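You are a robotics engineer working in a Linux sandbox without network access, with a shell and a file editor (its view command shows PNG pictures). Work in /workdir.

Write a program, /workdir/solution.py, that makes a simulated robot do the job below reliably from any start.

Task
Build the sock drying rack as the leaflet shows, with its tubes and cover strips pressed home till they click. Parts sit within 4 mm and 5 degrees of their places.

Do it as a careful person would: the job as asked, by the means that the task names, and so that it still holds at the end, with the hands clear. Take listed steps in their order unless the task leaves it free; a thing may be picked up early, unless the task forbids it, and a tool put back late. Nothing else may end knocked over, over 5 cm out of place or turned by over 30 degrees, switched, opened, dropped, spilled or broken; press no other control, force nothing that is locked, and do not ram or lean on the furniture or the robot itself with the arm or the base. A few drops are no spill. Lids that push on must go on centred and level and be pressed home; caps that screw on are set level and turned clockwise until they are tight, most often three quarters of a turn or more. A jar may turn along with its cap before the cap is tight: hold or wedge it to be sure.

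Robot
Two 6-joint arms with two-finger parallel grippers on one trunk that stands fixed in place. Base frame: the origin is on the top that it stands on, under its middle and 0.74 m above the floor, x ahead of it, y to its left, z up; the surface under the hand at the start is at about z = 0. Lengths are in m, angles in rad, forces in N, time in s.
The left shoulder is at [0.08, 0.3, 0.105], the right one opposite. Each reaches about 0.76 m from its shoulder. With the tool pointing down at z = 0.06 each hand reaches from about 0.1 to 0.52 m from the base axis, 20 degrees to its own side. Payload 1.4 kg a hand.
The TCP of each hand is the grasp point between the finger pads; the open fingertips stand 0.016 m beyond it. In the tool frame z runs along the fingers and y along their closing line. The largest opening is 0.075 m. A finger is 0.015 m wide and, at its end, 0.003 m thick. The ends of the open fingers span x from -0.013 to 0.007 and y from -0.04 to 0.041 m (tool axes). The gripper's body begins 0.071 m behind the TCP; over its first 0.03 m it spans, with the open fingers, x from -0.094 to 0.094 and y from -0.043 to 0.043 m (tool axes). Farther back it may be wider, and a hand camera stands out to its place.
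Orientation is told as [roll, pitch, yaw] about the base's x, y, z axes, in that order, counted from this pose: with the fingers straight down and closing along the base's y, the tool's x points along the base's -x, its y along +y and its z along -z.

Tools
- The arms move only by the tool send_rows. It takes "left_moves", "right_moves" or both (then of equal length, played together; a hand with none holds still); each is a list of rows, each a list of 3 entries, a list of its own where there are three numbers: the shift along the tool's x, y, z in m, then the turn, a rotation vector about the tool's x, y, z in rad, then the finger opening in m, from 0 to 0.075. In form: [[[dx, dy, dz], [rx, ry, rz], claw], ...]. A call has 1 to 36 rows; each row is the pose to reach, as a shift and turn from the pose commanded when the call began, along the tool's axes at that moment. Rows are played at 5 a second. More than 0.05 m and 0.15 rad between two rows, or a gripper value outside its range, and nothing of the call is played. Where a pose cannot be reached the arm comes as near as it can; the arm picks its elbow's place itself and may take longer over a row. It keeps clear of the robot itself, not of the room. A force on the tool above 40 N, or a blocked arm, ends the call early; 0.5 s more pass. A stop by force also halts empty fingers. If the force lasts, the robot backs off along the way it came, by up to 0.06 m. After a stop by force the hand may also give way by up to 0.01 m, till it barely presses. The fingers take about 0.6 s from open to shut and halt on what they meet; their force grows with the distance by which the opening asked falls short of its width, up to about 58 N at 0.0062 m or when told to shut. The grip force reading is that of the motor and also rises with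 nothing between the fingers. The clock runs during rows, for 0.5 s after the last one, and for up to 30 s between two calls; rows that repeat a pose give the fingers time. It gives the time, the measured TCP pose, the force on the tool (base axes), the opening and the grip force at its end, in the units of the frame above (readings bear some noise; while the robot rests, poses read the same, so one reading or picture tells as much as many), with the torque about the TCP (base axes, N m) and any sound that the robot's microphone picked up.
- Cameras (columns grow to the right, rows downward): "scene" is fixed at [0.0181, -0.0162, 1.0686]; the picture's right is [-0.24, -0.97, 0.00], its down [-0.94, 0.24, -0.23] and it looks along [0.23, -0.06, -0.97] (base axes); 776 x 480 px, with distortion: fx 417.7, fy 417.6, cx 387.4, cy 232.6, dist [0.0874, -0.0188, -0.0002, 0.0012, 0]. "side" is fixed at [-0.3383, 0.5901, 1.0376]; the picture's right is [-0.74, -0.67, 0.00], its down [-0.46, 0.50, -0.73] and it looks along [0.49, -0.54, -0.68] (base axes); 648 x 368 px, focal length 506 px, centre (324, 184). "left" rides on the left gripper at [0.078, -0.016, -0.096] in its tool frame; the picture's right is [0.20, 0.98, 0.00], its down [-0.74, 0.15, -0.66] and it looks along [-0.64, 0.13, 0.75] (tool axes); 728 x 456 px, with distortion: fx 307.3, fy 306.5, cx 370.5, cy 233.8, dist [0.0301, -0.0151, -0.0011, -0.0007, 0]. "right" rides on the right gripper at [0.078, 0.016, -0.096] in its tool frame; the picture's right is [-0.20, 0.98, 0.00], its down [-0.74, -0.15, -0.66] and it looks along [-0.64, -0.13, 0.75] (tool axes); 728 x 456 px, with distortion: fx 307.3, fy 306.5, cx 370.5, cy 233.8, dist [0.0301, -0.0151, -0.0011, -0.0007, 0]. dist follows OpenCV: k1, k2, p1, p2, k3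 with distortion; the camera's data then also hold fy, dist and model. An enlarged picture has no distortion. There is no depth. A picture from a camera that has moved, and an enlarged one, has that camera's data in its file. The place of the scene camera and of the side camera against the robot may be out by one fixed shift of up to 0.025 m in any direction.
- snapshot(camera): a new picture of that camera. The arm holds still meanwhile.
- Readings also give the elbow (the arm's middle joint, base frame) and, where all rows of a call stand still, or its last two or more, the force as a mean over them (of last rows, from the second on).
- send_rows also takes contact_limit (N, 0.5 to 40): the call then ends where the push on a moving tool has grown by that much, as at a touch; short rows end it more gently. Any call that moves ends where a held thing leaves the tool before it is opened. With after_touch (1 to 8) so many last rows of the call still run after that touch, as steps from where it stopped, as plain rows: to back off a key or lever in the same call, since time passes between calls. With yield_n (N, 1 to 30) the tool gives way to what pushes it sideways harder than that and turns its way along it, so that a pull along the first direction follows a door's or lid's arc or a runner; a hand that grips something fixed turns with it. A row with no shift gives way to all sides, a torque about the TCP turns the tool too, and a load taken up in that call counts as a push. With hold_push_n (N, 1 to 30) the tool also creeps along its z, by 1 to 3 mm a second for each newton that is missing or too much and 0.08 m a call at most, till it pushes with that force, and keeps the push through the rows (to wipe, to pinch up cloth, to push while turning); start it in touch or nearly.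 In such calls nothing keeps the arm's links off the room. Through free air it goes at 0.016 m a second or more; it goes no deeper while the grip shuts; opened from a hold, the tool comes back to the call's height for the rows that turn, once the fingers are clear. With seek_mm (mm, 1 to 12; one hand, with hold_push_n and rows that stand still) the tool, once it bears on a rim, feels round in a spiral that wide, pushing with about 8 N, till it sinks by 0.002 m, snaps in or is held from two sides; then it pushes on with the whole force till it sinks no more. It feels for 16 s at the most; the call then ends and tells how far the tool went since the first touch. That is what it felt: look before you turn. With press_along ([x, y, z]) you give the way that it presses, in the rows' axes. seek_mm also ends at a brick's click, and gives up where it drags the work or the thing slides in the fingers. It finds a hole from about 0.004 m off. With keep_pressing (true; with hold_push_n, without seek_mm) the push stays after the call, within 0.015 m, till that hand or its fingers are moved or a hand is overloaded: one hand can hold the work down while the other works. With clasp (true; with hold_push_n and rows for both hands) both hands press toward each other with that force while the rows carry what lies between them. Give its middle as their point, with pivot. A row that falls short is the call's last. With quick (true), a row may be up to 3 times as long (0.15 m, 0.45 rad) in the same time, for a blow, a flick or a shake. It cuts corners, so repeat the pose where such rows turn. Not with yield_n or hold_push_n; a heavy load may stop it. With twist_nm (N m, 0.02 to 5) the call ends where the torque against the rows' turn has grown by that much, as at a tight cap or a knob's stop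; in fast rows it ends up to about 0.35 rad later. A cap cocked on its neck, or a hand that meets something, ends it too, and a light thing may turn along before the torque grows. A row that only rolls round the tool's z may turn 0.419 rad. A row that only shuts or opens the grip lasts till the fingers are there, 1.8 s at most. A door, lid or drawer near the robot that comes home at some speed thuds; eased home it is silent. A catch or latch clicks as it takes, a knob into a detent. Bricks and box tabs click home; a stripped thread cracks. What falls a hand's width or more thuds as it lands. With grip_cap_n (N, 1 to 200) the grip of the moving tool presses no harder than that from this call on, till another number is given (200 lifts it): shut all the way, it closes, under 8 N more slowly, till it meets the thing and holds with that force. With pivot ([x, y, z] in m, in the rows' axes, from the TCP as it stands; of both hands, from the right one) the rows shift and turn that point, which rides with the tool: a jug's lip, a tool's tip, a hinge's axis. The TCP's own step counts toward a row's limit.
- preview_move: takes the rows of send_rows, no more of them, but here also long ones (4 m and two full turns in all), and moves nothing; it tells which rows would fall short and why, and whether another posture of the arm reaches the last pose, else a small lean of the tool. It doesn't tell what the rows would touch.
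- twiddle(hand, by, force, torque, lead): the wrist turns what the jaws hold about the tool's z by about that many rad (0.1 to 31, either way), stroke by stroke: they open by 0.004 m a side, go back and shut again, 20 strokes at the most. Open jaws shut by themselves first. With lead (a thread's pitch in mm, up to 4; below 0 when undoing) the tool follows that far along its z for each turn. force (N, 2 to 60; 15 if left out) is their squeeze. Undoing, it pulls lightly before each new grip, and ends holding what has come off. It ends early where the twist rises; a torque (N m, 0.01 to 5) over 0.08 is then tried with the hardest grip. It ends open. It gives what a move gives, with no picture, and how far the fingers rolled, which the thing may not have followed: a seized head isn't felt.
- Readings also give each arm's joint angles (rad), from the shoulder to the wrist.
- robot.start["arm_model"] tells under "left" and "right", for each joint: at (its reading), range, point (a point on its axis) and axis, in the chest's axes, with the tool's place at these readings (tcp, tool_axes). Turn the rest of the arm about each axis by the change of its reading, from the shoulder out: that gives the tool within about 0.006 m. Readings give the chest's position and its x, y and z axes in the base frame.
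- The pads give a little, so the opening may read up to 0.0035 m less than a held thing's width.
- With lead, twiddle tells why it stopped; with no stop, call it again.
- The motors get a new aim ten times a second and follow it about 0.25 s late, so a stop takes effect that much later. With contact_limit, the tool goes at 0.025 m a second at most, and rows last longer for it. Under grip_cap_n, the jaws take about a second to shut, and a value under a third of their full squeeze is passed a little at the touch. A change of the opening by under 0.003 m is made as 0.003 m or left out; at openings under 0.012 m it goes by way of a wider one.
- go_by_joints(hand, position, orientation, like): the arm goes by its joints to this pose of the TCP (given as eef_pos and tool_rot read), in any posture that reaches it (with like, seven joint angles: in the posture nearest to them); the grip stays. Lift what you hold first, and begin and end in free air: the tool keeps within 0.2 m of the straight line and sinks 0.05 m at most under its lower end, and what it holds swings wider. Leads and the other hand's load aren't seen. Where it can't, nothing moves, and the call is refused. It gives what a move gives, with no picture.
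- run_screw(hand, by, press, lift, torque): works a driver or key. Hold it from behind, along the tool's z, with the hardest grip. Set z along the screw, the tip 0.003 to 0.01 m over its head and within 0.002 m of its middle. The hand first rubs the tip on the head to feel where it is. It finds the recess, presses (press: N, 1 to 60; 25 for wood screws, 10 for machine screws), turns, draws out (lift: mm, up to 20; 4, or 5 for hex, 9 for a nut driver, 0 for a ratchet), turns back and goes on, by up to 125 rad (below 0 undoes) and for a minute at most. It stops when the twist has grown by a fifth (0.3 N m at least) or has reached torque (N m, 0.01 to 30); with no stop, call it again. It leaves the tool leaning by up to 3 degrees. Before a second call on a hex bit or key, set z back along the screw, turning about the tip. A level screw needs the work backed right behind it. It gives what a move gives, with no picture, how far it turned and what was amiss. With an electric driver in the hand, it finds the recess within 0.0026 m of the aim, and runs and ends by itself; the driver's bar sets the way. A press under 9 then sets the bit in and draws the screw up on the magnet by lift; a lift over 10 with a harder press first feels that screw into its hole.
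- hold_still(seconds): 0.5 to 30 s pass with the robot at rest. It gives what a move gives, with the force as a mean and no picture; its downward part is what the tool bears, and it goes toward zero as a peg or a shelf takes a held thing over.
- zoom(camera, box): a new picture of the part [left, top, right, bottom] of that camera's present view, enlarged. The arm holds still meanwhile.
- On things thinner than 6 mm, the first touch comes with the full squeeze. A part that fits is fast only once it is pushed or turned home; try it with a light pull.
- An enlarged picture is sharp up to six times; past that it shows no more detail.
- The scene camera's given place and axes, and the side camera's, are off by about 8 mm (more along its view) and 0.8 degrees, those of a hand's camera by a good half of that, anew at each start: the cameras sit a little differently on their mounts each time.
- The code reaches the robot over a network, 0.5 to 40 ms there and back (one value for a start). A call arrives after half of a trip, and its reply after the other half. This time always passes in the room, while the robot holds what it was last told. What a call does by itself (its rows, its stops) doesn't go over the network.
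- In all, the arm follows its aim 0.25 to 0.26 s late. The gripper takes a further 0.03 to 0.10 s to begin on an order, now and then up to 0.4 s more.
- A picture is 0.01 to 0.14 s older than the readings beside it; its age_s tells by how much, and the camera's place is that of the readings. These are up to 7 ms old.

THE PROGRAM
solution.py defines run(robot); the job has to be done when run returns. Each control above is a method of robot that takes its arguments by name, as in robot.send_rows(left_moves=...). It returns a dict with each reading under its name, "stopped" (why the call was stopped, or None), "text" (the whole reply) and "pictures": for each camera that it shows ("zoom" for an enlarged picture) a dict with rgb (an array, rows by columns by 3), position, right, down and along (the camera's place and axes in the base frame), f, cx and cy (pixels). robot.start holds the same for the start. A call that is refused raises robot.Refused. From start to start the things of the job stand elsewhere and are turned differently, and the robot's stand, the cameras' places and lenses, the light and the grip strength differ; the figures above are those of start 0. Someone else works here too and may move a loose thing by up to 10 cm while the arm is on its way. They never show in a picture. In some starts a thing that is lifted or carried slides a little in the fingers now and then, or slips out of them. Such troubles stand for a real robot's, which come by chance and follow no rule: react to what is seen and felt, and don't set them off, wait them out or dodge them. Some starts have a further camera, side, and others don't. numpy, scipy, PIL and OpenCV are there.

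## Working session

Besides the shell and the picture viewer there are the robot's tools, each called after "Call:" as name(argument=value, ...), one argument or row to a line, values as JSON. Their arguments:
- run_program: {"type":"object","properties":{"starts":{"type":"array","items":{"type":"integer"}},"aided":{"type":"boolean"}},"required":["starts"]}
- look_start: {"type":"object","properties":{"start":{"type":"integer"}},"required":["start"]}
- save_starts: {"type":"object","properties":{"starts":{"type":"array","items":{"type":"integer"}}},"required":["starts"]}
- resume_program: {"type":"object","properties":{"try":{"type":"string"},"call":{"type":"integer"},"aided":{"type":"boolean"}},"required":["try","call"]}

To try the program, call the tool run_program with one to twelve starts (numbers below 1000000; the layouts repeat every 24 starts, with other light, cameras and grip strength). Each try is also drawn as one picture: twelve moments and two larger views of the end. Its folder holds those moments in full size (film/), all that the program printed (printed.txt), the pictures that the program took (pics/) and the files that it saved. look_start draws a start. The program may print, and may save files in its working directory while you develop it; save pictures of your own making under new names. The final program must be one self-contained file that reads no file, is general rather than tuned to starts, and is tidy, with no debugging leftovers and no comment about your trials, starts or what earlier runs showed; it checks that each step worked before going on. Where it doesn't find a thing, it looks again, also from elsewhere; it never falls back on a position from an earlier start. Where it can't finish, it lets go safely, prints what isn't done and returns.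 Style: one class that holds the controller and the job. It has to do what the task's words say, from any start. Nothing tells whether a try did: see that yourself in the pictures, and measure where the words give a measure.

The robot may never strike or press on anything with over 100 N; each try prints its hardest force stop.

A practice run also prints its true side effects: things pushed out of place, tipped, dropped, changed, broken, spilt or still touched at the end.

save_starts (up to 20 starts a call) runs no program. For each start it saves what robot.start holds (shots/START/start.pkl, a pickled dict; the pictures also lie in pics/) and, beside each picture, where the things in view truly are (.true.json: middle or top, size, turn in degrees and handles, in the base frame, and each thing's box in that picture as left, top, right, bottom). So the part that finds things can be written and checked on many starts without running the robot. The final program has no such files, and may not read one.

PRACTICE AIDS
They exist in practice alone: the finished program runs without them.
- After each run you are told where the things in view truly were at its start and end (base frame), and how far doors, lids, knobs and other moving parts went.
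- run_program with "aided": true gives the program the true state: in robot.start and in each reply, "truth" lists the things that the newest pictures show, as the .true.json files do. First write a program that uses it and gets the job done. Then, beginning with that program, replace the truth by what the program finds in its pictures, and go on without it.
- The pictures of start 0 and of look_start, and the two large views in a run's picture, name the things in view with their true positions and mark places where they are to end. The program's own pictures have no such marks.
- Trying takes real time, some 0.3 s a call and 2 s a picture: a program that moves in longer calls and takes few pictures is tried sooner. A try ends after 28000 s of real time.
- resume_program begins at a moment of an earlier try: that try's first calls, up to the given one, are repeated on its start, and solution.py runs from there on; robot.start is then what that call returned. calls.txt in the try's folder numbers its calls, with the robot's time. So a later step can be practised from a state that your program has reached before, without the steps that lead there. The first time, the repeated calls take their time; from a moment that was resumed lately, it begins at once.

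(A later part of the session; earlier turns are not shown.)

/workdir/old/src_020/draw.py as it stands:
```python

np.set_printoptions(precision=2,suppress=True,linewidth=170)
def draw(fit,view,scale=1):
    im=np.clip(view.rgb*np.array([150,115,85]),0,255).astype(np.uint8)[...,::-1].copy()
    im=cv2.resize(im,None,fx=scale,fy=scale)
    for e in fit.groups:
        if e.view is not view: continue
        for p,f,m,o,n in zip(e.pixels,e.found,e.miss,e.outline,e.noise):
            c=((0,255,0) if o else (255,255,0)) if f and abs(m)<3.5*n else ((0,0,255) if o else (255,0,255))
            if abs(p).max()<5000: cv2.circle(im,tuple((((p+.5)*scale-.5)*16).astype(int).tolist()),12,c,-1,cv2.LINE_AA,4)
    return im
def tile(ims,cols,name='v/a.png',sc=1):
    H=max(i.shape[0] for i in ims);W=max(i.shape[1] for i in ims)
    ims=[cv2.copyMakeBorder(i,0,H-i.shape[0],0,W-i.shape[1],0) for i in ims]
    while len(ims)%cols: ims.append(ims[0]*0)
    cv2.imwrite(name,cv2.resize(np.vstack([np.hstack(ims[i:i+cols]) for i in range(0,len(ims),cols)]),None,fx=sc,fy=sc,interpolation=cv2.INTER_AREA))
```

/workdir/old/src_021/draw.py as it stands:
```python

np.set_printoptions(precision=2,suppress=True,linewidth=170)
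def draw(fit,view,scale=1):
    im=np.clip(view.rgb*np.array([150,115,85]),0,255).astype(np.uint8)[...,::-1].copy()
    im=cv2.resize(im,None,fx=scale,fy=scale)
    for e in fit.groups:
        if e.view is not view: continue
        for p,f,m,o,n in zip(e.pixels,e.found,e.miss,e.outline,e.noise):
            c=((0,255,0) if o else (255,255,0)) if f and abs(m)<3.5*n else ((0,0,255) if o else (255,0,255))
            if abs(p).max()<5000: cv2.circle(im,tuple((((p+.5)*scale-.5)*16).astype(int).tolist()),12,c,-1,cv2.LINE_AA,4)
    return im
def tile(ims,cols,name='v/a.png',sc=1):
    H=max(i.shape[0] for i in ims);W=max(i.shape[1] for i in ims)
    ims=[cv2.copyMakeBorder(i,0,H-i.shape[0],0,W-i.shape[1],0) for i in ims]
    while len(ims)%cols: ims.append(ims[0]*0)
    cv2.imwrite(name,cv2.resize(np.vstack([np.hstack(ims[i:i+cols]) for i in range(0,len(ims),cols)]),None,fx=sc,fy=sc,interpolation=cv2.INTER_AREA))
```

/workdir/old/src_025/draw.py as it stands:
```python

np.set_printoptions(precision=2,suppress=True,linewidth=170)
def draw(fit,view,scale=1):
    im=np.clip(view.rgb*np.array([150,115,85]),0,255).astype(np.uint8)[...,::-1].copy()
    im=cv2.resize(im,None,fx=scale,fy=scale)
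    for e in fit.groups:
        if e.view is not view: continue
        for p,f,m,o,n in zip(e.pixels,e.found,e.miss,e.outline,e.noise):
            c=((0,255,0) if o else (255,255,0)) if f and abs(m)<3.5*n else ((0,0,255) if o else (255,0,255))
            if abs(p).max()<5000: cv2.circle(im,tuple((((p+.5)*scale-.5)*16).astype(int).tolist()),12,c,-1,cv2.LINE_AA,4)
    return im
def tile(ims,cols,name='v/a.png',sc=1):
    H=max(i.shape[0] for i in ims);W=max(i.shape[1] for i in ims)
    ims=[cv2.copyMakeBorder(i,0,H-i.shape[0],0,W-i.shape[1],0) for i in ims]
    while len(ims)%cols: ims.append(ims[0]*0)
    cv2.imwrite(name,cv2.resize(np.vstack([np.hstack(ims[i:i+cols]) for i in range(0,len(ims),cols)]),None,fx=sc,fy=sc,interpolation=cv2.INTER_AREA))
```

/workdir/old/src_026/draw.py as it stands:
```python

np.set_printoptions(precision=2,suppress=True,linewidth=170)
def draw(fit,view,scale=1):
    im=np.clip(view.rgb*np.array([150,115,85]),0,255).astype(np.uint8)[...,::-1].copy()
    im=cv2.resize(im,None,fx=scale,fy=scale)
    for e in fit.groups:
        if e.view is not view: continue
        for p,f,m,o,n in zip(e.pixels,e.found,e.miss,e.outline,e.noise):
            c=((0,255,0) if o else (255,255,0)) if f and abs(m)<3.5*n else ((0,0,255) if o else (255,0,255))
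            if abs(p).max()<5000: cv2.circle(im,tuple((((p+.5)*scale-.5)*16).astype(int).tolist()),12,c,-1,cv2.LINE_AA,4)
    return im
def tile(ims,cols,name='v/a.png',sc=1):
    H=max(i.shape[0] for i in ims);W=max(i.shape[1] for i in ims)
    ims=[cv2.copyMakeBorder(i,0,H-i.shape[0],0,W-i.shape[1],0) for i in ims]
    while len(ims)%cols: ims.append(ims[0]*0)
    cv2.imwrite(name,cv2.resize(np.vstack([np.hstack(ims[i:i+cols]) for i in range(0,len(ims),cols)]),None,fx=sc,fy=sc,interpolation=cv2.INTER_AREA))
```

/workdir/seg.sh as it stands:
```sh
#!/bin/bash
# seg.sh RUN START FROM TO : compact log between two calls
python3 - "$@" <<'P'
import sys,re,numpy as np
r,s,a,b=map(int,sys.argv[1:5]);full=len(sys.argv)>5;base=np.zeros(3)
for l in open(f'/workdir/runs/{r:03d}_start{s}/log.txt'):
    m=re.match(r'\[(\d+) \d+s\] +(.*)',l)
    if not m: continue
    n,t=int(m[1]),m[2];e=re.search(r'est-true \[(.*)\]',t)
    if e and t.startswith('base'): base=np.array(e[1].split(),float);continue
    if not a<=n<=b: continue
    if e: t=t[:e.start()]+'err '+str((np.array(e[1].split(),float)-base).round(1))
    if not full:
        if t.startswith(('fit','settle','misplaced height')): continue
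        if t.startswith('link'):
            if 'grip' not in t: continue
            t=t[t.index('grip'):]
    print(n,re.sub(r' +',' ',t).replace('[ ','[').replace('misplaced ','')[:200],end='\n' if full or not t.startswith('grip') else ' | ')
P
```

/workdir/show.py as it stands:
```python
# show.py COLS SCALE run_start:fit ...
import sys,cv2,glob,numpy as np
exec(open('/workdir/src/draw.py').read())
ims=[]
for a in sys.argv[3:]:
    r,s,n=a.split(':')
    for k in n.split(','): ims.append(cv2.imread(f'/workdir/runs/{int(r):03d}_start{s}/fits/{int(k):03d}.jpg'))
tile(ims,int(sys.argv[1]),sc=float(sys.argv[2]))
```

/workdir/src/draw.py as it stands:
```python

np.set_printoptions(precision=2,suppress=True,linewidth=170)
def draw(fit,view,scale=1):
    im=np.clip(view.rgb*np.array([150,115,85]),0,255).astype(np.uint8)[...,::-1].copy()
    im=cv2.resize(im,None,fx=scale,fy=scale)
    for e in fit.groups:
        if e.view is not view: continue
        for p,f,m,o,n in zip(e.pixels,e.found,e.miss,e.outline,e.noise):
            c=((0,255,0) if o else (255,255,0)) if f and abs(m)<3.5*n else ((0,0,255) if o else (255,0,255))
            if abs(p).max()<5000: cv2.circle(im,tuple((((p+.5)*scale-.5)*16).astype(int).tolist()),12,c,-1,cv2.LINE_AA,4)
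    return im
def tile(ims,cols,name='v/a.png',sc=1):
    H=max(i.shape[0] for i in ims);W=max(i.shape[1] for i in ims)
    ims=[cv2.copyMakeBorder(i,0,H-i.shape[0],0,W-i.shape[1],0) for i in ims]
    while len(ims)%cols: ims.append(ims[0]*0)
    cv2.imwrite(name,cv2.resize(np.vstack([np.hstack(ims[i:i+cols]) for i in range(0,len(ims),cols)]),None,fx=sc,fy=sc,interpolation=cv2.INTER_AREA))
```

Call:
run_program(
  starts=[400,401,402,403,404,405,406,407,408,409,410,411],
  aided=true,
)

```text
start 400: the program ran to its end; ended at 1469 s after 729 calls; force stops 0; side effects: none; picture: runs/026_start400/film.png
truly, at the start (base frame, m): rack base middle [0.245, 0.1, 0.017], turned -89.0 degrees; notched rail middle [0.329, -0.181, 0.024], turned 1.0 degrees; notched rail middle [0.388, -0.165, 0.024], turned 1.0 degrees; drying rod middle [0.29, 0.454, 0.023], turned -105.0 degrees; drying rod middle [0.323, 0.445, 0.023], turned -105.0 degrees; drying rod middle [0.356, 0.436, 0.023], turned -105.0 degrees; drying rod middle [0.389, 0.427, 0.023], turned -105.0 degrees; drying rod middle [0.421, 0.418, 0.023], turned -105.0 degrees; drying rod middle [0.454, 0.409, 0.023], turned -105.0 degrees; upright tube middle [0.476, -0.062, 0.085], turned -95.0 degrees; upright tube middle [0.471, -0.122, 0.085], turned -95.0 degrees; upright tube middle [0.466, -0.181, 0.085], turned -95.0 degrees; upright tube middle [0.458, -0.237, 0.085], turned -103.0 degrees; cover strip middle [0.073, -0.149, 0.005], turned -140.0 degrees; cover strip middle [0.234, -0.189, 0.005], turned -2.0 degrees; rod rest middle [0.373, 0.431, 0.013], turned -105.0 degrees
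truly, at the end (base frame, m): rack base middle [0.243, 0.101, 0.017], turned -90.0 degrees; notched rail middle [0.243, 0.213, 0.174], turned 90.0 degrees; notched rail middle [0.244, -0.012, 0.174], turned -90.0 degrees; drying rod middle [0.226, 0.102, 0.183], turned 90.0 degrees; drying rod middle [0.294, 0.103, 0.183], turned 90.0 degrees; drying rod middle [0.26, 0.101, 0.183], turned 90.0 degrees; drying rod middle [0.158, 0.1, 0.183], turned 90.0 degrees; drying rod middle [0.192, 0.101, 0.183], turned 90.0 degrees; drying rod middle [0.328, 0.103, 0.183], turned 90.0 degrees; upright tube middle [0.318, 0.214, 0.086], turned 6.0 degrees; upright tube middle [0.32, -0.01, 0.086], turned 18.0 degrees; upright tube middle [0.166, 0.213, 0.086], turned 26.0 degrees; upright tube middle [0.168, -0.011, 0.086], turned 26.0 degrees; cover strip middle [0.244, -0.012, 0.194], turned 90.0 degrees; cover strip middle [0.243, 0.213, 0.194], turned 90.0 degrees
the strip is no longer where it was
the strip is no longer where it was
real 1612 cpu 121 {'send_rows': (414, 1213), 'snapshotscene': (22, 17), 'zoomscene': (123, 90), 'snapshotleft': (61, 46), 'snapshotright': (38, 30), 'zoomleft': (27, 20), 'zoomright': (44, 28)}

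start 401: the program ran to its end; ended at 2032 s after 1040 calls; force stops 0; side effects: none; picture: runs/026_start401/film.png
truly, at the start (base frame, m): rack base middle [0.405, -0.004, 0.017], turned -89.0 degrees; notched rail middle [0.325, -0.43, 0.024], turned -177.0 degrees; notched rail middle [0.394, -0.33, 0.024], turned 9.0 degrees; drying rod middle [0.308, 0.307, 0.023], turned -77.0 degrees; drying rod middle [0.341, 0.315, 0.023], turned -77.0 degrees; drying rod middle [0.374, 0.322, 0.023], turned -77.0 degrees; drying rod middle [0.407, 0.33, 0.023], turned -77.0 degrees; drying rod middle [0.44, 0.337, 0.023], turned -77.0 degrees; drying rod middle [0.473, 0.345, 0.023], turned -77.0 degrees; upright tube middle [0.488, -0.258, 0.085], turned -92.0 degrees; upright tube middle [0.485, -0.318, 0.085], turned -92.0 degrees; upright tube middle [0.483, -0.378, 0.085], turned -92.0 degrees; upright tube middle [0.48, -0.438, 0.085], turned -92.0 degrees; cover strip middle [0.161, -0.18, 0.005], turned -168.0 degrees; cover strip middle [0.251, -0.289, 0.005], turned 7.0 degrees; rod rest middle [0.391, 0.326, 0.013], turned -77.0 degrees
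truly, at the end (base frame, m): rack base middle [0.405, -0.004, 0.017], turned -89.0 degrees; notched rail middle [0.402, 0.108, 0.174], turned -89.0 degrees; notched rail middle [0.408, -0.116, 0.174], turned 91.0 degrees; drying rod middle [0.32, -0.003, 0.183], turned -89.0 degrees; drying rod middle [0.423, -0.004, 0.183], turned 91.0 degrees; drying rod middle [0.456, -0.005, 0.183], turned 91.0 degrees; drying rod middle [0.388, -0.002, 0.183], turned -88.0 degrees; drying rod middle [0.49, -0.002, 0.183], turned -88.0 degrees; drying rod middle [0.354, -0.006, 0.183], turned -89.0 degrees; upright tube middle [0.483, -0.114, 0.086], turned -4.0 degrees; upright tube middle [0.331, -0.118, 0.086], turned 8.0 degrees; upright tube middle [0.479, 0.109, 0.086], turned 29.0 degrees; upright tube middle [0.327, 0.106, 0.086], turned 2.0 degrees; cover strip middle [0.408, -0.116, 0.194], turned 91.0 degrees; cover strip middle [0.402, 0.108, 0.194], turned 91.0 degrees
the rod does not go in
the rod does not go in
the rod does not go in
real 2412 cpu 181 {'send_rows': (553, 1843), 'snapshotscene': (25, 19), 'zoomscene': (178, 122), 'snapshotleft': (105, 78), 'snapshotright': (50, 37), 'zoomleft': (37, 25), 'zoomright': (89, 55), 'hold_still': (3, 4)}

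start 402: the program ran to its end; ended at 1350 s after 695 calls; force stops 0; side effects: none; picture: runs/026_start402/film.png
truly, at the start (base frame, m): rack base middle [0.262, -0.272, 0.017], turned -100.0 degrees; notched rail middle [0.467, -0.301, 0.024], turned -19.0 degrees; notched rail middle [0.332, -0.576, 0.024], turned -24.0 degrees; drying rod middle [0.143, 0.093, 0.023], turned -101.0 degrees; drying rod middle [0.176, 0.087, 0.023], turned -101.0 degrees; drying rod middle [0.21, 0.081, 0.023], turned -101.0 degrees; drying rod middle [0.243, 0.074, 0.023], turned -101.0 degrees; drying rod middle [0.277, 0.068, 0.023], turned -101.0 degrees; drying rod middle [0.31, 0.062, 0.023], turned -101.0 degrees; upright tube middle [0.48, -0.48, 0.085], turned -90.0 degrees; upright tube middle [0.48, -0.54, 0.085], turned -90.0 degrees; upright tube middle [0.48, -0.6, 0.085], turned -90.0 degrees; upright tube middle [0.48, -0.66, 0.085], turned -90.0 degrees; cover strip middle [0.112, -0.688, 0.005], turned 165.0 degrees; cover strip middle [0.334, -0.758, 0.005], turned 86.0 degrees; small hanger middle [0.447, 0.425, 0.005], turned -90.0 degrees
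truly, at the end (base frame, m): rack base middle [0.262, -0.272, 0.017], turned -100.0 degrees; notched rail middle [0.241, -0.383, 0.174], turned -100.0 degrees; notched rail middle [0.282, -0.163, 0.174], turned 80.0 degrees; drying rod middle [0.345, -0.289, 0.183], turned -100.0 degrees; drying rod middle [0.244, -0.271, 0.183], turned -101.0 degrees; drying rod middle [0.279, -0.275, 0.183], turned -101.0 degrees; drying rod middle [0.312, -0.283, 0.183], turned 79.0 degrees; drying rod middle [0.211, -0.262, 0.183], turned -101.0 degrees; drying rod middle [0.178, -0.256, 0.183], turned -101.0 degrees; upright tube middle [0.166, -0.368, 0.086], turned -126.0 degrees; upright tube middle [0.316, -0.396, 0.086], turned -59.0 degrees; upright tube middle [0.207, -0.148, 0.086], turned -41.0 degrees; upright tube middle [0.357, -0.176, 0.086], turned -101.0 degrees; cover strip middle [0.241, -0.383, 0.194], turned -101.0 degrees; cover strip middle [0.282, -0.163, 0.194], turned 79.0 degrees
real 1511 cpu 106 {'send_rows': (401, 1135), 'snapshotscene': (19, 16), 'zoomscene': (111, 86), 'snapshotleft': (5, 5), 'snapshotright': (90, 70), 'zoomleft': (69, 50)}

start 403: the program ran to its end; ended at 2023 s after 1043 calls; force stops 1, the hardest at 43 N; side effects: none; picture: runs/026_start403/film.png
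truly, at the start (base frame, m): rack base middle [0.319, -0.243, 0.017], turned 179.0 degrees; notched rail middle [0.32, -0.477, 0.024], turned 160.0 degrees; notched rail middle [0.4, -0.57, 0.024], turned 0.0 degrees; drying rod middle [0.161, 0.048, 0.023], turned -66.0 degrees; drying rod middle [0.192, 0.062, 0.023], turned -66.0 degrees; drying rod middle [0.223, 0.076, 0.023], turned -66.0 degrees; drying rod middle [0.254, 0.089, 0.023], turned -66.0 degrees; drying rod middle [0.285, 0.103, 0.023], turned -66.0 degrees; drying rod middle [0.316, 0.117, 0.023], turned -66.0 degrees; upright tube middle [0.468, -0.471, 0.085], turned -84.0 degrees; upright tube middle [0.475, -0.53, 0.085], turned -84.0 degrees; upright tube middle [0.481, -0.59, 0.085], turned -84.0 degrees; upright tube middle [0.488, -0.65, 0.085], turned -84.0 degrees; cover strip middle [0.203, -0.485, 0.005], turned -16.0 degrees; cover strip middle [0.109, -0.493, 0.005], turned 169.0 degrees; small hanger middle [0.447, 0.425, 0.005], turned -90.0 degrees
truly, at the end (base frame, m): rack base middle [0.319, -0.244, 0.017], turned 179.0 degrees; notched rail middle [0.43, -0.246, 0.174], turned -1.0 degrees; notched rail middle [0.206, -0.241, 0.174], turned 178.0 degrees; drying rod middle [0.317, -0.294, 0.183], turned -2.0 degrees; drying rod middle [0.321, -0.192, 0.183], turned 179.0 degrees; drying rod middle [0.32, -0.226, 0.183], turned -1.0 degrees; drying rod middle [0.319, -0.26, 0.183], turned 179.0 degrees; drying rod middle [0.316, -0.328, 0.183], turned 179.0 degrees; drying rod middle [0.318, -0.158, 0.183], turned -1.0 degrees; upright tube middle [0.205, -0.317, 0.086], turned -111.0 degrees; upright tube middle [0.433, -0.17, 0.086], turned -122.0 degrees; upright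 tube middle [0.429, -0.322, 0.086], turned -138.0 degrees; upright tube middle [0.209, -0.165, 0.086], turned -27.0 degrees; cover strip middle [0.206, -0.241, 0.194], turned 178.0 degrees; cover strip middle [0.43, -0.246, 0.194], turned 179.0 degrees
the strip is no longer where it was
the strip does not go in
the strip does not go in
the strip does not go in
the strip does not go in
stopped in row 2 (right hand): the force on the tool passed its limit at 43 N (the readings are from after the stop); the commanded pose is now the measured one
the strip is no longer where it was
real 2295 cpu 192 {'send_rows': (556, 1745), 'snapshotscene': (28, 19), 'zoomscene': (177, 111), 'snapshotleft': (30, 21), 'snapshotright': (123, 81), 'zoomleft': (103, 63), 'zoomright': (20, 11), 'hold_still': (4, 5), 'go_by_joints': (2, 2)}

start 404: the program ran to its end; ended at 2119 s after 1118 calls; force stops 1, the hardest at 44 N; side effects: none; picture: runs/026_start404/film.png
truly, at the start (base frame, m): rack base middle [0.202, 0.007, 0.017], turned 98.0 degrees; notched rail middle [0.323, -0.392, 0.024], turned -176.0 degrees; notched rail middle [0.399, -0.282, 0.024], turned -1.0 degrees; drying rod middle [0.279, 0.324, 0.023], turned -63.0 degrees; drying rod middle [0.309, 0.34, 0.023], turned -63.0 degrees; drying rod middle [0.339, 0.355, 0.023], turned -63.0 degrees; drying rod middle [0.37, 0.371, 0.023], turned -63.0 degrees; drying rod middle [0.4, 0.386, 0.023], turned -63.0 degrees; drying rod middle [0.43, 0.401, 0.023], turned -63.0 degrees; upright tube middle [0.475, -0.223, 0.085], turned -88.0 degrees; upright tube middle [0.477, -0.283, 0.085], turned -88.0 degrees; upright tube middle [0.48, -0.343, 0.085], turned -87.0 degrees; upright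 tube middle [0.482, -0.402, 0.085], turned -88.0 degrees; cover strip middle [0.154, -0.315, 0.005], turned 173.0 degrees; cover strip middle [0.258, -0.283, 0.005], turned -7.0 degrees; tube holder middle [0.479, -0.312, 0.016], turned -88.0 degrees
truly, at the end (base frame, m): rack base middle [0.203, 0.007, 0.017], turned 97.0 degrees; notched rail middle [0.216, -0.104, 0.174], turned -83.0 degrees; notched rail middle [0.189, 0.117, 0.174], turned -83.0 degrees; drying rod middle [0.185, 0.004, 0.183], turned -83.0 degrees; drying rod middle [0.151, 0.001, 0.183], turned -83.0 degrees; drying rod middle [0.118, -0.004, 0.183], turned -83.0 degrees; drying rod middle [0.253, 0.013, 0.183], turned 97.0 degrees; drying rod middle [0.286, 0.02, 0.183], turned 97.0 degrees; drying rod middle [0.219, 0.008, 0.183], turned 97.0 degrees; upright tube middle [0.113, 0.108, 0.086], turned 106.0 degrees; upright tube middle [0.264, 0.127, 0.086], turned 23.0 degrees; upright tube middle [0.293, -0.095, 0.086], turned 14.0 degrees; upright tube middle [0.142, -0.114, 0.086], turned -27.0 degrees; cover strip middle [0.251, -0.203, 0.027], turned -110.0 degrees; cover strip middle [0.189, 0.117, 0.194], turned -83.0 degrees
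the rod does not go in
the rod does not go in
stopped in row 14 (right hand): the held thing left the tool; the commanded pose is now the measured one
the strip is no longer where it was
a strip is nowhere to be seen
the fingers missed the strip
the strip is no longer where it was
stopped in row 6 (right hand): the force on the tool passed its limit at 44 N (the readings are from after the stop); the commanded pose is now the measured one
the strip is no longer where it was
the strip is no longer where it was
Not done: strip
real 2350 cpu 231 {'send_rows': (566, 1681), 'snapshotscene': (40, 30), 'zoomscene': (226, 160), 'snapshotleft': (75, 56), 'snapshotright': (63, 47), 'zoomleft': (72, 53), 'zoomright': (71, 46), 'hold_still': (3, 3), 'go_by_joints': (2, 2)}

start 405: the program ran to its end; ended at 1322 s after 679 calls; force stops 0; side effects: none; picture: runs/026_start405/film.png
truly, at the start (base frame, m): rack base middle [0.353, 0.172, 0.017], turned 2.0 degrees; notched rail middle [0.565, -0.106, 0.024], turned -11.0 degrees; notched rail middle [0.325, -0.118, 0.024], turned -1.0 degrees; drying rod middle [0.241, 0.59, 0.023], turned -115.0 degrees; drying rod middle [0.272, 0.575, 0.023], turned -115.0 degrees; drying rod middle [0.303, 0.561, 0.023], turned -115.0 degrees; drying rod middle [0.333, 0.547, 0.023], turned -115.0 degrees; drying rod middle [0.364, 0.532, 0.023], turned -115.0 degrees; drying rod middle [0.395, 0.518, 0.023], turned -115.0 degrees; upright tube middle [0.412, -0.006, 0.085], turned -90.0 degrees; upright tube middle [0.412, -0.066, 0.085], turned -90.0 degrees; upright tube middle [0.412, -0.126, 0.085], turned -90.0 degrees; upright tube middle [0.413, -0.186, 0.085], turned -90.0 degrees; cover strip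 middle [0.088, 0.002, 0.005], turned 179.0 degrees; cover strip middle [0.27, -0.109, 0.005], turned 2.0 degrees; tube holder middle [0.412, -0.096, 0.016], turned -90.0 degrees
truly, at the end (base frame, m): rack base middle [0.352, 0.171, 0.017], turned 2.0 degrees; notched rail middle [0.24, 0.167, 0.174], turned 3.0 degrees; notched rail middle [0.464, 0.175, 0.174], turned 2.0 degrees; drying rod middle [0.357, 0.086, 0.183], turned -178.0 degrees; drying rod middle [0.35, 0.256, 0.183], turned -178.0 degrees; drying rod middle [0.354, 0.154, 0.183], turned -178.0 degrees; drying rod middle [0.35, 0.222, 0.183], turned -178.0 degrees; drying rod middle [0.354, 0.188, 0.183], turned -178.0 degrees; drying rod middle [0.355, 0.12, 0.183], turned -178.0 degrees; upright tube middle [0.237, 0.242, 0.086], turned -53.0 degrees; upright tube middle [0.467, 0.1, 0.086], turned -165.0 degrees; upright tube middle [0.461, 0.252, 0.086], turned 25.0 degrees; upright tube middle [0.244, 0.091, 0.086], turned -61.0 degrees; cover strip middle [0.24, 0.167, 0.194], turned -177.0 degrees; cover strip middle [0.464, 0.175, 0.194], turned 2.0 degrees
real 1475 cpu 121 {'send_rows': (377, 1095), 'snapshotscene': (19, 13), 'zoomscene': (115, 72), 'snapshotleft': (83, 58), 'snapshotright': (16, 24), 'zoomleft': (5, 3), 'zoomright': (64, 36)}

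start 406: the program ran to its end; ended at 1693 s after 940 calls; force stops 0; side effects: none; picture: runs/026_start406/film.png
truly, at the start (base frame, m): rack base middle [0.314, 0.128, 0.017], turned -89.0 degrees; notched rail middle [0.297, -0.147, 0.024], turned -13.0 degrees; notched rail middle [0.391, -0.14, 0.024], turned 3.0 degrees; drying rod middle [0.23, 0.482, 0.023], turned -102.0 degrees; drying rod middle [0.263, 0.475, 0.023], turned -102.0 degrees; drying rod middle [0.297, 0.468, 0.023], turned -102.0 degrees; drying rod middle [0.33, 0.461, 0.023], turned -102.0 degrees; drying rod middle [0.363, 0.455, 0.023], turned -102.0 degrees; drying rod middle [0.397, 0.448, 0.023], turned -102.0 degrees; upright tube middle [0.49, -0.013, 0.085], turned -94.0 degrees; upright tube middle [0.486, -0.073, 0.085], turned -94.0 degrees; upright tube middle [0.481, -0.133, 0.085], turned -94.0 degrees; upright tube middle [0.477, -0.193, 0.085], turned -94.0 degrees; cover strip middle [0.046, -0.104, 0.005], turned 71.0 degrees; cover strip middle [0.326, -0.359, 0.005], turned -103.0 degrees; rod rest middle [0.314, 0.465, 0.013], turned -102.0 degrees
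truly, at the end (base frame, m): rack base middle [0.314, 0.128, 0.017], turned -89.0 degrees; notched rail middle [0.316, 0.016, 0.174], turned -89.0 degrees; notched rail middle [0.312, 0.24, 0.174], turned 91.0 degrees; drying rod middle [0.331, 0.128, 0.183], turned -89.0 degrees; drying rod middle [0.399, 0.13, 0.183], turned 91.0 degrees; drying rod middle [0.229, 0.127, 0.183], turned 91.0 degrees; drying rod middle [0.263, 0.127, 0.183], turned 91.0 degrees; drying rod middle [0.297, 0.127, 0.183], turned 91.0 degrees; drying rod middle [0.365, 0.129, 0.183], turned -89.0 degrees; upright tube middle [0.235, 0.238, 0.086], turned -16.0 degrees; upright tube middle [0.387, 0.242, 0.086], turned -149.0 degrees; upright tube middle [0.24, 0.014, 0.086], turned -71.0 degrees; upright tube middle [0.392, 0.018, 0.086], turned 7.0 degrees; cover strip middle [0.312, 0.24, 0.194], turned -89.0 degrees; cover strip middle [0.316, 0.016, 0.194], turned -89.0 degrees
the rail is no longer where it was
the strip is no longer where it was
real 1884 cpu 157 {'send_rows': (474, 1374), 'snapshotscene': (32, 22), 'zoomscene': (203, 129), 'snapshotleft': (92, 61), 'snapshotright': (30, 23), 'zoomleft': (38, 24), 'zoomright': (71, 41)}

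start 407: the program ran to its end; ended at 730 s after 357 calls; force stops 0; side effects: none; picture: runs/026_start407/film.png
truly, at the start (base frame, m): rack base middle [0.319, 0.019, 0.017], turned -102.0 degrees; notched rail middle [0.59, -0.381, 0.024], turned -23.0 degrees; notched rail middle [0.134, 0.036, 0.024], turned -176.0 degrees; drying rod middle [0.195, 0.413, 0.023], turned -111.0 degrees; drying rod middle [0.227, 0.401, 0.023], turned -111.0 degrees; drying rod middle [0.259, 0.389, 0.023], turned -111.0 degrees; drying rod middle [0.291, 0.377, 0.023], turned -111.0 degrees; drying rod middle [0.322, 0.364, 0.023], turned -111.0 degrees; drying rod middle [0.354, 0.352, 0.023], turned -111.0 degrees; upright tube middle [0.443, -0.2, 0.085], turned -93.0 degrees; upright tube middle [0.44, -0.26, 0.085], turned -93.0 degrees; upright tube middle [0.437, -0.32, 0.085], turned -93.0 degrees; upright tube middle [0.434, -0.38, 0.085], turned -93.0 degrees; cover strip middle [0.161, -0.23, 0.005], turned 0.0 degrees; cover strip middle [0.312, -0.257, 0.005], turned 149.0 degrees; tube holder middle [0.438, -0.29, 0.016], turned -93.0 degrees
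truly, at the end (base frame, m): rack base middle [0.331, -0.167, 0.037], turned 151.0 degrees; notched rail middle [0.59, -0.381, 0.024], turned -23.0 degrees; notched rail middle [0.134, 0.036, 0.024], turned -176.0 degrees; drying rod middle [0.195, 0.413, 0.023], turned -111.0 degrees; drying rod middle [0.227, 0.401, 0.023], turned -111.0 degrees; drying rod middle [0.259, 0.389, 0.023], turned -111.0 degrees; drying rod middle [0.291, 0.377, 0.023], turned -111.0 degrees; drying rod middle [0.322, 0.364, 0.023], turned -111.0 degrees; drying rod middle [0.354, 0.352, 0.023], turned -111.0 degrees; upright tube middle [0.551, -0.156, 0.008], turned 174.0 degrees; upright tube middle [0.406, -0.335, 0.085], turned -86.0 degrees; upright tube middle [0.267, -0.04, 0.09], turned -92.0 degrees; upright tube middle [0.192, -0.172, 0.098], turned -117.0 degrees; cover strip middle [0.159, -0.232, 0.005], turned 0.0 degrees; cover strip middle [0.312, -0.257, 0.005], turned 149.0 degrees
the tube or its seat is not where it should be
a base is nowhere to be seen
a base is nowhere to be seen
a base is nowhere to be seen
a base is nowhere to be seen
a base is nowhere to be seen
a base is nowhere to be seen
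a base is nowhere to be seen
Not done: tube, tube, rail, rail, rod, rod, rod, rod, rod, rod, strip, strip
real 919 cpu 133 {'send_rows': (170, 534), 'snapshotscene': (33, 25), 'zoomscene': (60, 60), 'snapshotleft': (19, 15), 'snapshotright': (24, 31), 'zoomleft': (43, 56), 'hold_still': (8, 18)}

start 408: the program ran to its end; ended at 1587 s after 817 calls; force stops 0; side effects: none; picture: runs/026_start408/film.png
truly, at the start (base frame, m): rack base middle [0.306, -0.188, 0.017], turned -178.0 degrees; notched rail middle [0.338, -0.447, 0.024], turned -7.0 degrees; notched rail middle [0.4, -0.47, 0.024], turned 0.0 degrees; drying rod middle [0.132, 0.109, 0.023], turned -103.0 degrees; drying rod middle [0.165, 0.101, 0.023], turned -103.0 degrees; drying rod middle [0.198, 0.094, 0.023], turned -103.0 degrees; drying rod middle [0.231, 0.086, 0.023], turned -103.0 degrees; drying rod middle [0.264, 0.079, 0.023], turned -103.0 degrees; drying rod middle [0.298, 0.071, 0.023], turned -103.0 degrees; upright tube middle [0.476, -0.413, 0.085], turned -95.0 degrees; upright tube middle [0.471, -0.473, 0.085], turned -95.0 degrees; upright tube middle [0.466, -0.533, 0.085], turned -95.0 degrees; upright tube middle [0.461, -0.593, 0.085], turned -95.0 degrees; cover strip middle [0.118, -0.434, 0.005], turned -92.0 degrees; cover strip middle [0.271, -0.458, 0.005], turned 5.0 degrees; small hanger middle [0.447, 0.525, 0.005], turned -90.0 degrees
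truly, at the end (base frame, m): rack base middle [0.306, -0.187, 0.017], turned -178.0 degrees; notched rail middle [0.417, -0.183, 0.174], turned 2.0 degrees; notched rail middle [0.194, -0.191, 0.174], turned -178.0 degrees; drying rod middle [0.309, -0.272, 0.183], turned -178.0 degrees; drying rod middle [0.305, -0.17, 0.183], turned -178.0 degrees; drying rod middle [0.304, -0.136, 0.183], turned 2.0 degrees; drying rod middle [0.309, -0.238, 0.183], turned -178.0 degrees; drying rod middle [0.3, -0.102, 0.183], turned 2.0 degrees; drying rod middle [0.307, -0.204, 0.183], turned -178.0 degrees; upright tube middle [0.197, -0.268, 0.086], turned 24.0 degrees; upright tube middle [0.191, -0.116, 0.086], turned -95.0 degrees; upright tube middle [0.421, -0.259, 0.086], turned -40.0 degrees; upright tube middle [0.415, -0.107, 0.086], turned -16.0 degrees; cover strip middle [0.194, -0.191, 0.194], turned 2.0 degrees; cover strip middle [0.417, -0.183, 0.194], turned -178.0 degrees
stopped in row 5 (right hand): the held thing left the tool; the commanded pose is now the measured one
stopped in row 5 (right hand): the held thing left the tool; the commanded pose is now the measured one
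out of reach, approached as far as the arm can: row 2 (row 2: joint 4 at its end (1 is at the shoulder); short by 0.008 m and 0.035 rad)
real 1767 cpu 144 {'send_rows': (450, 1334), 'snapshotscene': (25, 17), 'zoomscene': (148, 97), 'snapshotleft': (27, 19), 'snapshotright': (81, 55), 'zoomleft': (62, 37), 'zoomright': (18, 10), 'go_by_joints': (3, 2), 'hold_still': (3, 3)}

start 409: the program ran to its end; ended at 1403 s after 708 calls; force stops 0; side effects: none; picture: runs/026_start409/film.png
truly, at the start (base frame, m): rack base middle [0.359, 0.235, 0.017], turned -174.0 degrees; notched rail middle [0.314, -0.102, 0.024], turned 0.0 degrees; notched rail middle [0.368, -0.07, 0.024], turned -5.0 degrees; drying rod middle [0.143, 0.588, 0.023], turned -101.0 degrees; drying rod middle [0.176, 0.581, 0.023], turned -101.0 degrees; drying rod middle [0.21, 0.575, 0.023], turned -101.0 degrees; drying rod middle [0.243, 0.568, 0.023], turned -101.0 degrees; drying rod middle [0.277, 0.562, 0.023], turned -101.0 degrees; drying rod middle [0.31, 0.556, 0.023], turned -101.0 degrees; upright tube middle [0.49, 0.038, 0.085], turned -95.0 degrees; upright tube middle [0.485, -0.022, 0.085], turned -95.0 degrees; upright tube middle [0.48, -0.082, 0.085], turned -95.0 degrees; upright tube middle [0.474, -0.142, 0.085], turned -95.0 degrees; cover strip middle [0.137, -0.057, 0.005], turned 29.0 degrees; cover strip middle [0.254, -0.008, 0.005], turned 9.0 degrees; leaflet middle [0.66, 0.201, 0.133], turned -94.0 degrees
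truly, at the end (base frame, m): rack base middle [0.359, 0.234, 0.017], turned -174.0 degrees; notched rail middle [0.248, 0.222, 0.174], turned 6.0 degrees; notched rail middle [0.47, 0.246, 0.174], turned 6.0 degrees; drying rod middle [0.37, 0.15, 0.183], turned -174.0 degrees; drying rod middle [0.367, 0.184, 0.183], turned -174.0 degrees; drying rod middle [0.361, 0.217, 0.183], turned -174.0 degrees; drying rod middle [0.359, 0.251, 0.183], turned -174.0 degrees; drying rod middle [0.354, 0.285, 0.183], turned -174.0 degrees; drying rod middle [0.351, 0.319, 0.183], turned -174.0 degrees; upright tube middle [0.24, 0.298, 0.086], turned -87.0 degrees; upright tube middle [0.479, 0.17, 0.086], turned -41.0 degrees; upright tube middle [0.463, 0.322, 0.086], turned -105.0 degrees; upright tube middle [0.256, 0.147, 0.086], turned -162.0 degrees; cover strip middle [0.47, 0.246, 0.194], turned 6.0 degrees; cover strip middle [0.248, 0.222, 0.194], turned 6.0 degrees
real 1561 cpu 114 {'send_rows': (396, 1188), 'snapshotscene': (19, 13), 'zoomscene': (117, 76), 'snapshotleft': (89, 64), 'snapshotright': (12, 9), 'zoomleft': (6, 4), 'zoomright': (69, 45)}

start 410: the program ran to its end; ended at 1317 s after 654 calls; force stops 0; side effects: none; picture: runs/026_start410/film.png
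truly, at the start (base frame, m): rack base middle [0.266, 0.066, 0.017], turned -2.0 degrees; notched rail middle [0.35, -0.37, 0.024], turned -177.0 degrees; notched rail middle [0.408, -0.254, 0.024], turned 1.0 degrees; drying rod middle [0.284, 0.321, 0.023], turned -57.0 degrees; drying rod middle [0.313, 0.34, 0.023], turned -57.0 degrees; drying rod middle [0.341, 0.358, 0.023], turned -57.0 degrees; drying rod middle [0.37, 0.377, 0.023], turned -57.0 degrees; drying rod middle [0.398, 0.396, 0.023], turned -57.0 degrees; drying rod middle [0.426, 0.414, 0.023], turned -57.0 degrees; upright tube middle [0.479, -0.212, 0.085], turned -85.0 degrees; upright tube middle [0.484, -0.272, 0.085], turned -85.0 degrees; upright tube middle [0.489, -0.332, 0.085], turned -85.0 degrees; upright tube middle [0.495, -0.392, 0.085], turned -85.0 degrees; cover strip middle [0.08, -0.153, 0.005], turned 49.0 degrees; cover strip middle [0.244, -0.257, 0.005], turned -26.0 degrees; tube holder middle [0.487, -0.302, 0.016], turned -85.0 degrees
truly, at the end (base frame, m): rack base middle [0.266, 0.066, 0.017], turned -2.0 degrees; notched rail middle [0.378, 0.062, 0.174], turned -2.0 degrees; notched rail middle [0.153, 0.069, 0.174], turned 178.0 degrees; drying rod middle [0.266, 0.083, 0.183], turned -2.0 degrees; drying rod middle [0.263, 0.015, 0.183], turned -2.0 degrees; drying rod middle [0.262, -0.018, 0.183], turned -2.0 degrees; drying rod middle [0.267, 0.15, 0.183], turned -2.0 degrees; drying rod middle [0.267, 0.117, 0.183], turned -2.0 degrees; drying rod middle [0.264, 0.05, 0.183], turned 178.0 degrees; upright tube middle [0.151, -0.007, 0.086], turned 102.0 degrees; upright tube middle [0.38, 0.138, 0.086], turned -2.0 degrees; upright tube middle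 [0.156, 0.145, 0.086], turned 102.0 degrees; upright tube middle [0.375, -0.014, 0.086], turned -117.0 degrees; cover strip middle [0.153, 0.069, 0.194], turned -2.0 degrees; cover strip middle [0.378, 0.062, 0.194], turned -2.0 degrees
real 1515 cpu 105 {'send_rows': (375, 1085), 'snapshotscene': (19, 19), 'zoomscene': (106, 110), 'snapshotleft': (39, 38), 'snapshotright': (51, 52), 'zoomleft': (38, 34), 'zoomright': (26, 24)}

start 411: the program ran to its end; ended at 1367 s after 695 calls; force stops 0; side effects: none; picture: runs/026_start411/film.png
truly, at the start (base frame, m): rack base middle [0.25, -0.168, 0.017], turned -78.0 degrees; notched rail middle [0.349, -0.5, 0.024], turned 4.0 degrees; notched rail middle [0.4, -0.47, 0.024], turned 0.0 degrees; drying rod middle [0.255, 0.163, 0.023], turned -81.0 degrees; drying rod middle [0.289, 0.168, 0.023], turned -81.0 degrees; drying rod middle [0.322, 0.174, 0.023], turned -81.0 degrees; drying rod middle [0.356, 0.179, 0.023], turned -81.0 degrees; drying rod middle [0.389, 0.185, 0.023], turned -81.0 degrees; drying rod middle [0.423, 0.19, 0.023], turned -81.0 degrees; upright tube middle [0.487, -0.368, 0.085], turned -99.0 degrees; upright tube middle [0.484, -0.427, 0.085], turned -93.0 degrees; upright tube middle [0.482, -0.487, 0.085], turned -93.0 degrees; upright tube middle [0.479, -0.547, 0.085], turned -93.0 degrees; cover strip middle [0.145, -0.523, 0.005], turned -56.0 degrees; cover strip middle [0.291, -0.45, 0.005], turned 4.0 degrees; rod rest middle [0.34, 0.177, 0.013], turned -81.0 degrees
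truly, at the end (base frame, m): rack base middle [0.25, -0.168, 0.017], turned -78.0 degrees; notched rail middle [0.273, -0.278, 0.174], turned 102.0 degrees; notched rail middle [0.226, -0.059, 0.174], turned 101.0 degrees; drying rod middle [0.333, -0.154, 0.183], turned -78.0 degrees; drying rod middle [0.266, -0.166, 0.183], turned -78.0 degrees; drying rod middle [0.199, -0.178, 0.183], turned -78.0 degrees; drying rod middle [0.3, -0.16, 0.183], turned -78.0 degrees; drying rod middle [0.167, -0.185, 0.183], turned -78.0 degrees; drying rod middle [0.233, -0.17, 0.183], turned -78.0 degrees; upright tube middle [0.198, -0.293, 0.086], turned -82.0 degrees; upright tube middle [0.153, -0.074, 0.086], turned -84.0 degrees; upright tube middle [0.347, -0.263, 0.086], turned -34.0 degrees; upright tube middle [0.301, -0.043, 0.086], turned -1.0 degrees; cover strip middle [0.226, -0.059, 0.194], turned 101.0 degrees; cover strip middle [0.273, -0.278, 0.194], turned 101.0 degrees
the rail is no longer where it was
the rail is no longer where it was
the rail is no longer where it was
real 1482 cpu 115 {'send_rows': (406, 1114), 'snapshotscene': (23, 17), 'zoomscene': (117, 76), 'snapshotleft': (24, 27), 'snapshotright': (73, 51), 'zoomleft': (52, 34)}
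```

```bash
cd /workdir; ./brief.sh 26 | sed 's/stopped in row [0-9]* (\(right\|left\) hand): //g; s/is no longer where it was/moved/g' | cut -c1-900 | grep -v "start40[259]\|start410"; ./seg.sh 26 407 134 215 | grep -v "base \[" | cut -c1-200 | head -40
```

```text
026_start400 49:r-tube*. 95:r-tube*. 143:l-tube*. 184:r-tube*. 229:r-rail. 279:l-rail. 321:l-rod. 358:l-rod. 396:l-rod. 436:l-rod. 474:l-rod. 518:l-rod. 560:l-strip <566 the strip moved > <574 LOSE strip [ 235.5 -196.     5. ]> 580:l-strip. P* 649:r-strip <655 the strip moved > 662:r-strip. P*
026_start401 51:r-tube*. 102:r-tube*. 141:r-tube*. 195:r-tube*. 243:r-rail. 287:r-rail. 332:l-rod. 368:l-rod. 413:l-rod. 470:l-rod M M M <544 the rod does not go in > laid 580:l-rod M M M <644 the rod does not go in > M M M <690 the rod does not go in > laid 736:l-rod. 780:l-rod. 817:l-rod. 861:l-rod. 910:r-strip. P* 974:l-strip. P*
026_start403 53:r-tube*. 95:r-tube*. 140:r-tube*. 182:r-tube*. 222:r-rail. 259:r-rail. 302:l-rod. 343:l-rod. 378:l-rod. 423:l-rod. 463:r-rod. 509:r-rod. 558:r-strip <562 the strip moved > 565:r-strip M M M <644 the strip does not go in > M M M <756 the strip does not go in > M M M <811 the strip does not go in > M M M <871 the strip does not go in > laid 909:r-strip. P* 965:r-strip <974 the force on the tool passed its limit > 979:r-strip <983 the strip moved > 986:r-strip. P*
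026_start404 54:r-tube*. 99:r-tube*. 142:r-tube*. 180:r-tube*. 227:r-rail. 266:r-rail. 308:l-rod. 352:l-rod. 398:l-rod. 438:l-rod. 481:l-rod. 519:l-rod M M M <572 the rod does not go in > M M M <633 the rod does not go in > laid 677:r-rod. 731:l-rod. 774:r-strip. P* 831:r-strip <843 heard: thud> <844 the held thing left the tool; the comm> <845 LOSE strip [ 177.2 -187.4  205.9]> 892:r-strip <897 the strip moved > <902 LOSE strip [ 230.9 -191.1   15. ]> <961 a strip is nowhere to be seen > 1023:l-strip <1033 LOSE strip [269.6 139.4 203.8]> <1033 the fingers missed the strip > 1080:r-strip <1085 the strip moved > 1089:r-strip <1096 the force on the tool passed its limit > 1102:r-strip <1106 the strip moved > 1109:r-strip <1114 the strip moved >
026_start406 64:r-tube*. 110:r-tube*. 161:l-tube*. 205:l-tube M*. 273:l-rail <279 the rail moved > <287 LOSE rail [ 317.3 -156.2   23.5]> 368:r-rail. 415:l-rail. 462:l-rod. 506:l-rod. 550:l-rod. 593:l-rod. 634:l-rod. 677:l-rod. 720:l-rod. 754:r-strip. P* 819:l-strip <824 the strip moved > 830:l-strip M M. P*
026_start407 56:r-tube*. 99:r-tube*. 144:r-tube nw M <179 the tube or its seat is not where it should be > <186 LOSE base [307.   10.7  17. ]> <187 LOSE strip [ 298.8 -265.6    5. ]> <211 a base is nowhere to be seen > <235 a base is nowhere to be seen > <257 a base is nowhere to be seen > <277 a base is nowhere to be seen > <298 a base is nowhere to be seen > <321 a base is nowhere to be seen > <343 a base is nowhere to be seen > <352 heard: thud>
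026_start408 51:r-tube*. 102:r-tube*. 149:r-tube M*. 213:r-tube*. 258:r-rail. 297:r-rail. 341:l-rod. 379:l-rod. 415:l-rod. 457:l-rod. 503:r-rod. 540:r-rod. 578:r-strip <589 the held thing left the tool; the comma> <590 LOSE strip [ 285.9 -450.7   48.3]> 602:r-strip <611 the held thing left the tool; the comma> <612 LOSE strip [ 321.1 -443.6  110.2]> 623:r-strip <653  (row 2: joint 4 at its end (1 is at the shoulder); short by 0.008 m a> <665 LOSE strip [ 182.  -423.6    5. ]> M. P* 749:r-strip M. P*
026_start411 57:r-tube*. 101:r-tube*. 140:r-tube*. 188:r-tube*. 232:r-rail <236 the rail moved > 241:r-rail <245 the rail moved > 250:r-rail. 296:r-rail <300 the rail moved > 305:r-rail. 345:l-rod nw. 373:r-rod. 417:r-rod. 457:l-rod nw. 492:r-rod. 539:l-rod nw. 573:r-strip. P* 636:r-strip. P*
137 glide [1.3 1.2 1.1 0.2 1.6 0.3] F [-2.4, 0.7, -1.9] gap 0.0458
137 ==== PLACED tube [0. -0. 80.]
144 tube true [222. -75. 86.] tilt 0 err [0.2 -0.8 0. ]
144 tube true [371. -106. 86.] tilt 0 err [0.2 0. -0. ]
144 ==== PICK right tube [430.1 -208.4 84.9] grasp [0. 0. 85.] 33.0
144 turn [0. 0. 84.] q [31. 14. 186. 59. 24. 44.] guard [207.5]
149 tube true [443. -200. 85.] tilt 0 err [0.4 -0.4 -0.1]
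149 pick tube [0.1 -0.2 -0. -0. -0.3 -0. ]
153 glide [3.8 1.5 2.2 7.4 -19.7 5.6] F [-0.6, 0.4, 4.9] gap 0.0458 trail [-0.4 0.4 -2. ] [-2.2 0.8 -1. ] [-4.3 1.9 0.2] [-4.2 2. 0.1]
155 glide [0.3 -0.8 -5. -4.4 14.2 -1.3] F [-2.2, -1.2, -2.7] gap 0.0146
155 ==== PLACE tube [112. 76. 6.] [253.4 135.3 6. ]
155 turn [0. 0. 36.] q [105. 61. 117. 94. -50. -81.] guard [140.4]
157 watcher False [-122.3 491.5 335. ] [2.3 0.2 1. 1.4 0. 0. ]
159 grip [0.1 -0.2 -0.8 0.7 9.3 15. ] | 159 tube true [272. 143. 156.] tilt 3 err [0.1 -0.9 -0.1]
162 grip [1.2 -0.2 -1.4 1. -1.6 15.8] | 162 ALIGN grip tube [-0. 0. 8. 0. -146.6 0. ]
162 grip [0.5 0.3 -0.4 -1.2 14.7 5.6] | 162 tube true [267. 145. 112.] tilt 2 err [2.6 -6.6 1.4]
162 line_up tube [-2.1 3.8 28.1 1.5 -3.2 27.6]
165 grip [-2.8 0.3 -0. -1.4 58.7 0.3] | 165 tube true [264. 151. 125.] tilt 9 err [3.1 -7.7 -1. ]
165 line_up tube [2. -3.5 38. 0.8 -1.2 38. ]
168 grip [-3. 0.4 -0.3 -1.8 65. 0.3] | 168 tube true [265. 152. 120.] tilt 8 err [3.3 -7.5 -1.1]
168 line_up tube [1.6 -0.2 32.9 1.5 0.4 32.9]
171 grip [-2.4 0.3 1.4 -1.2 46.1 -3.1] | 171 tube true [264. 152. 120.] tilt 7 err [3.4 -8.8 -1.1]
171 line_up tube [-0.3 0.3 32.9 0.4 -0.4 32.9]
172 glide [-0.8 1. 0.1 4.5 4.2 4.8] F [3.6, 7.4, 1.6] gap 0.0146
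173 glide [-0.8 -1. 13.9 22.8 -5.9 0.3] F [3.9, 6.0, 5.6] gap 0.0146
174 press 6 [-1.7 -1.2 11.8 19. -4.6 3.8] F [-0.4, -1.12, 6.41]
176 grip [-0. 0.2 -0.5 -0.7 -1.9 -0.1] | 176 tube true [263. 151. 101.] tilt 6 err [2.5 -6.1 1.1]
176 !! MISS
177 glide [-1.5 4.8 1.7 31.8 20.5 7.6] F [-4.1, -7.6, -10.2] gap 0.0146
179 grip [0.3 0.3 -1.3 -1.2 -1. 4.5] | 179 ALIGN grip tube [0. 0. 8. 0. -251.3 0. ]
179 ALIGN grip tube [-3. -0. -0. 0. 0. 0.]
179 grip [-2.4 0.2 0.1 -0.9 23.5 16.1] | 179 tube true [259. 157. 139.] tilt 4 err [2.2 -0.6 28.5]
179 !! TROUBLE RuntimeError: the tube or its seat is not where it should be IN ['assemble', 'advance', 'place', 'line_up', 'look_at_work']
182 glide [-4.7 0.8 -1.9 115.9 -26. 12.5] F [-4.5, -8.3, -11.1] gap 0.0146
187 strip [0.1 0.3 -0. -0. -0. 2.6]
187 !! LOSE strip [298.8 -265.6 5. ]
189 try base 0.51 [319. -177.3 17. ]
189 locate base False base true [331. -167. 37.] tilt 7 err [-12.6 195. 13. ]
190 ALIGN strip strip [-18. -9. 0. 0. 0. -0.]
190 strip [-0. -1.5 -0. 0.1 0. -6.8]
```

```bash
cd /workdir; grep "^\[1\(59\|62\|65\|76\) .* fit" runs/026_start407/log.txt | cut -c1-200;  grep "^\[1\(59\|62\|65\) .*link" runs/026_start407/log.txt | cut -c1-200; python3 show.py 1 0.8 26:407:$(grep "^\[1\(59\|62\|76\) .* fit" runs/026_start407/log.txt | awk '{print $4}' | sed -n '1p;2p;4p' | paste -sd,)
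```

```text
[159 342s]   fit 41 right: base 0.93/15 rail 1.00/22 rod 0.84/529 tube 1.00/81 | scene: base 0.97/195 holder 0.45/114 rail 1.00/30 rod 0.93/225 strip 0.91/190 tube 0.95/360
[162 360s]   fit 42 right: base 0.98/38 rail 1.00/43 rod 0.79/509 tube 0.93/81 | scene: base 0.97/169 holder 0.45/114 rail 0.99/61 rod 0.92/225 strip 0.92/184 tube 0.96/312
[162 360s]   fit 43 right: base 0.98/38 rail 1.00/43 rod 0.79/506 tube 0.96/89 | scene: base 0.97/169 holder 0.45/114 rail 0.99/61 rod 0.92/225 strip 0.92/184 tube 0.96/312
[165 367s]   fit 44 right: base 0.98/37 rail 1.00/44 rod 0.81/463 tube 0.97/91 | scene: base 0.98/156 holder 0.49/114 rail 1.00/16 rod 0.91/225 strip 0.96/198 tube 0.95/335
[176 382s]   fit 47 right: base 0.97/48 rail 1.00/51 rod 0.82/454 tube 0.94/68 | scene: base 0.96/158 holder 0.48/114 rail 1.00/24 rod 0.91/225 strip 0.93/207 tube 0.96/335
[159 342s]       link [ 0.1 -0.4 -0.6 -0.1 -2.1  0.3] base [ 0.1 -0.   0.   0.2 -0.  -0.1] grip [ 0.1 -0.2 -0.8  0.7  9.3 15. ]
[162 360s]       link [-0.7  0.6  0.5 -2.4  0.5 -2.9] base [ 0.1 -0.   0.   0.2  0.  -0.1] grip [ 1.2 -0.2 -1.4  1.  -1.6 15.8]
[162 360s]       link [-0.7  0.6  0.5 -2.4  0.5 -2.9] base [ 0.1 -0.   0.   0.2  0.  -0.1] grip [ 0.5  0.3 -0.4 -1.2 14.7  5.6]
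[165 367s]       link [ 0.  -0.  -0.6  3.  -0.9 -0.1] base [ 0.  -0.   0.   0.2  0.   0.2] grip [-2.8  0.3 -0.  -1.4 58.7  0.3]
```

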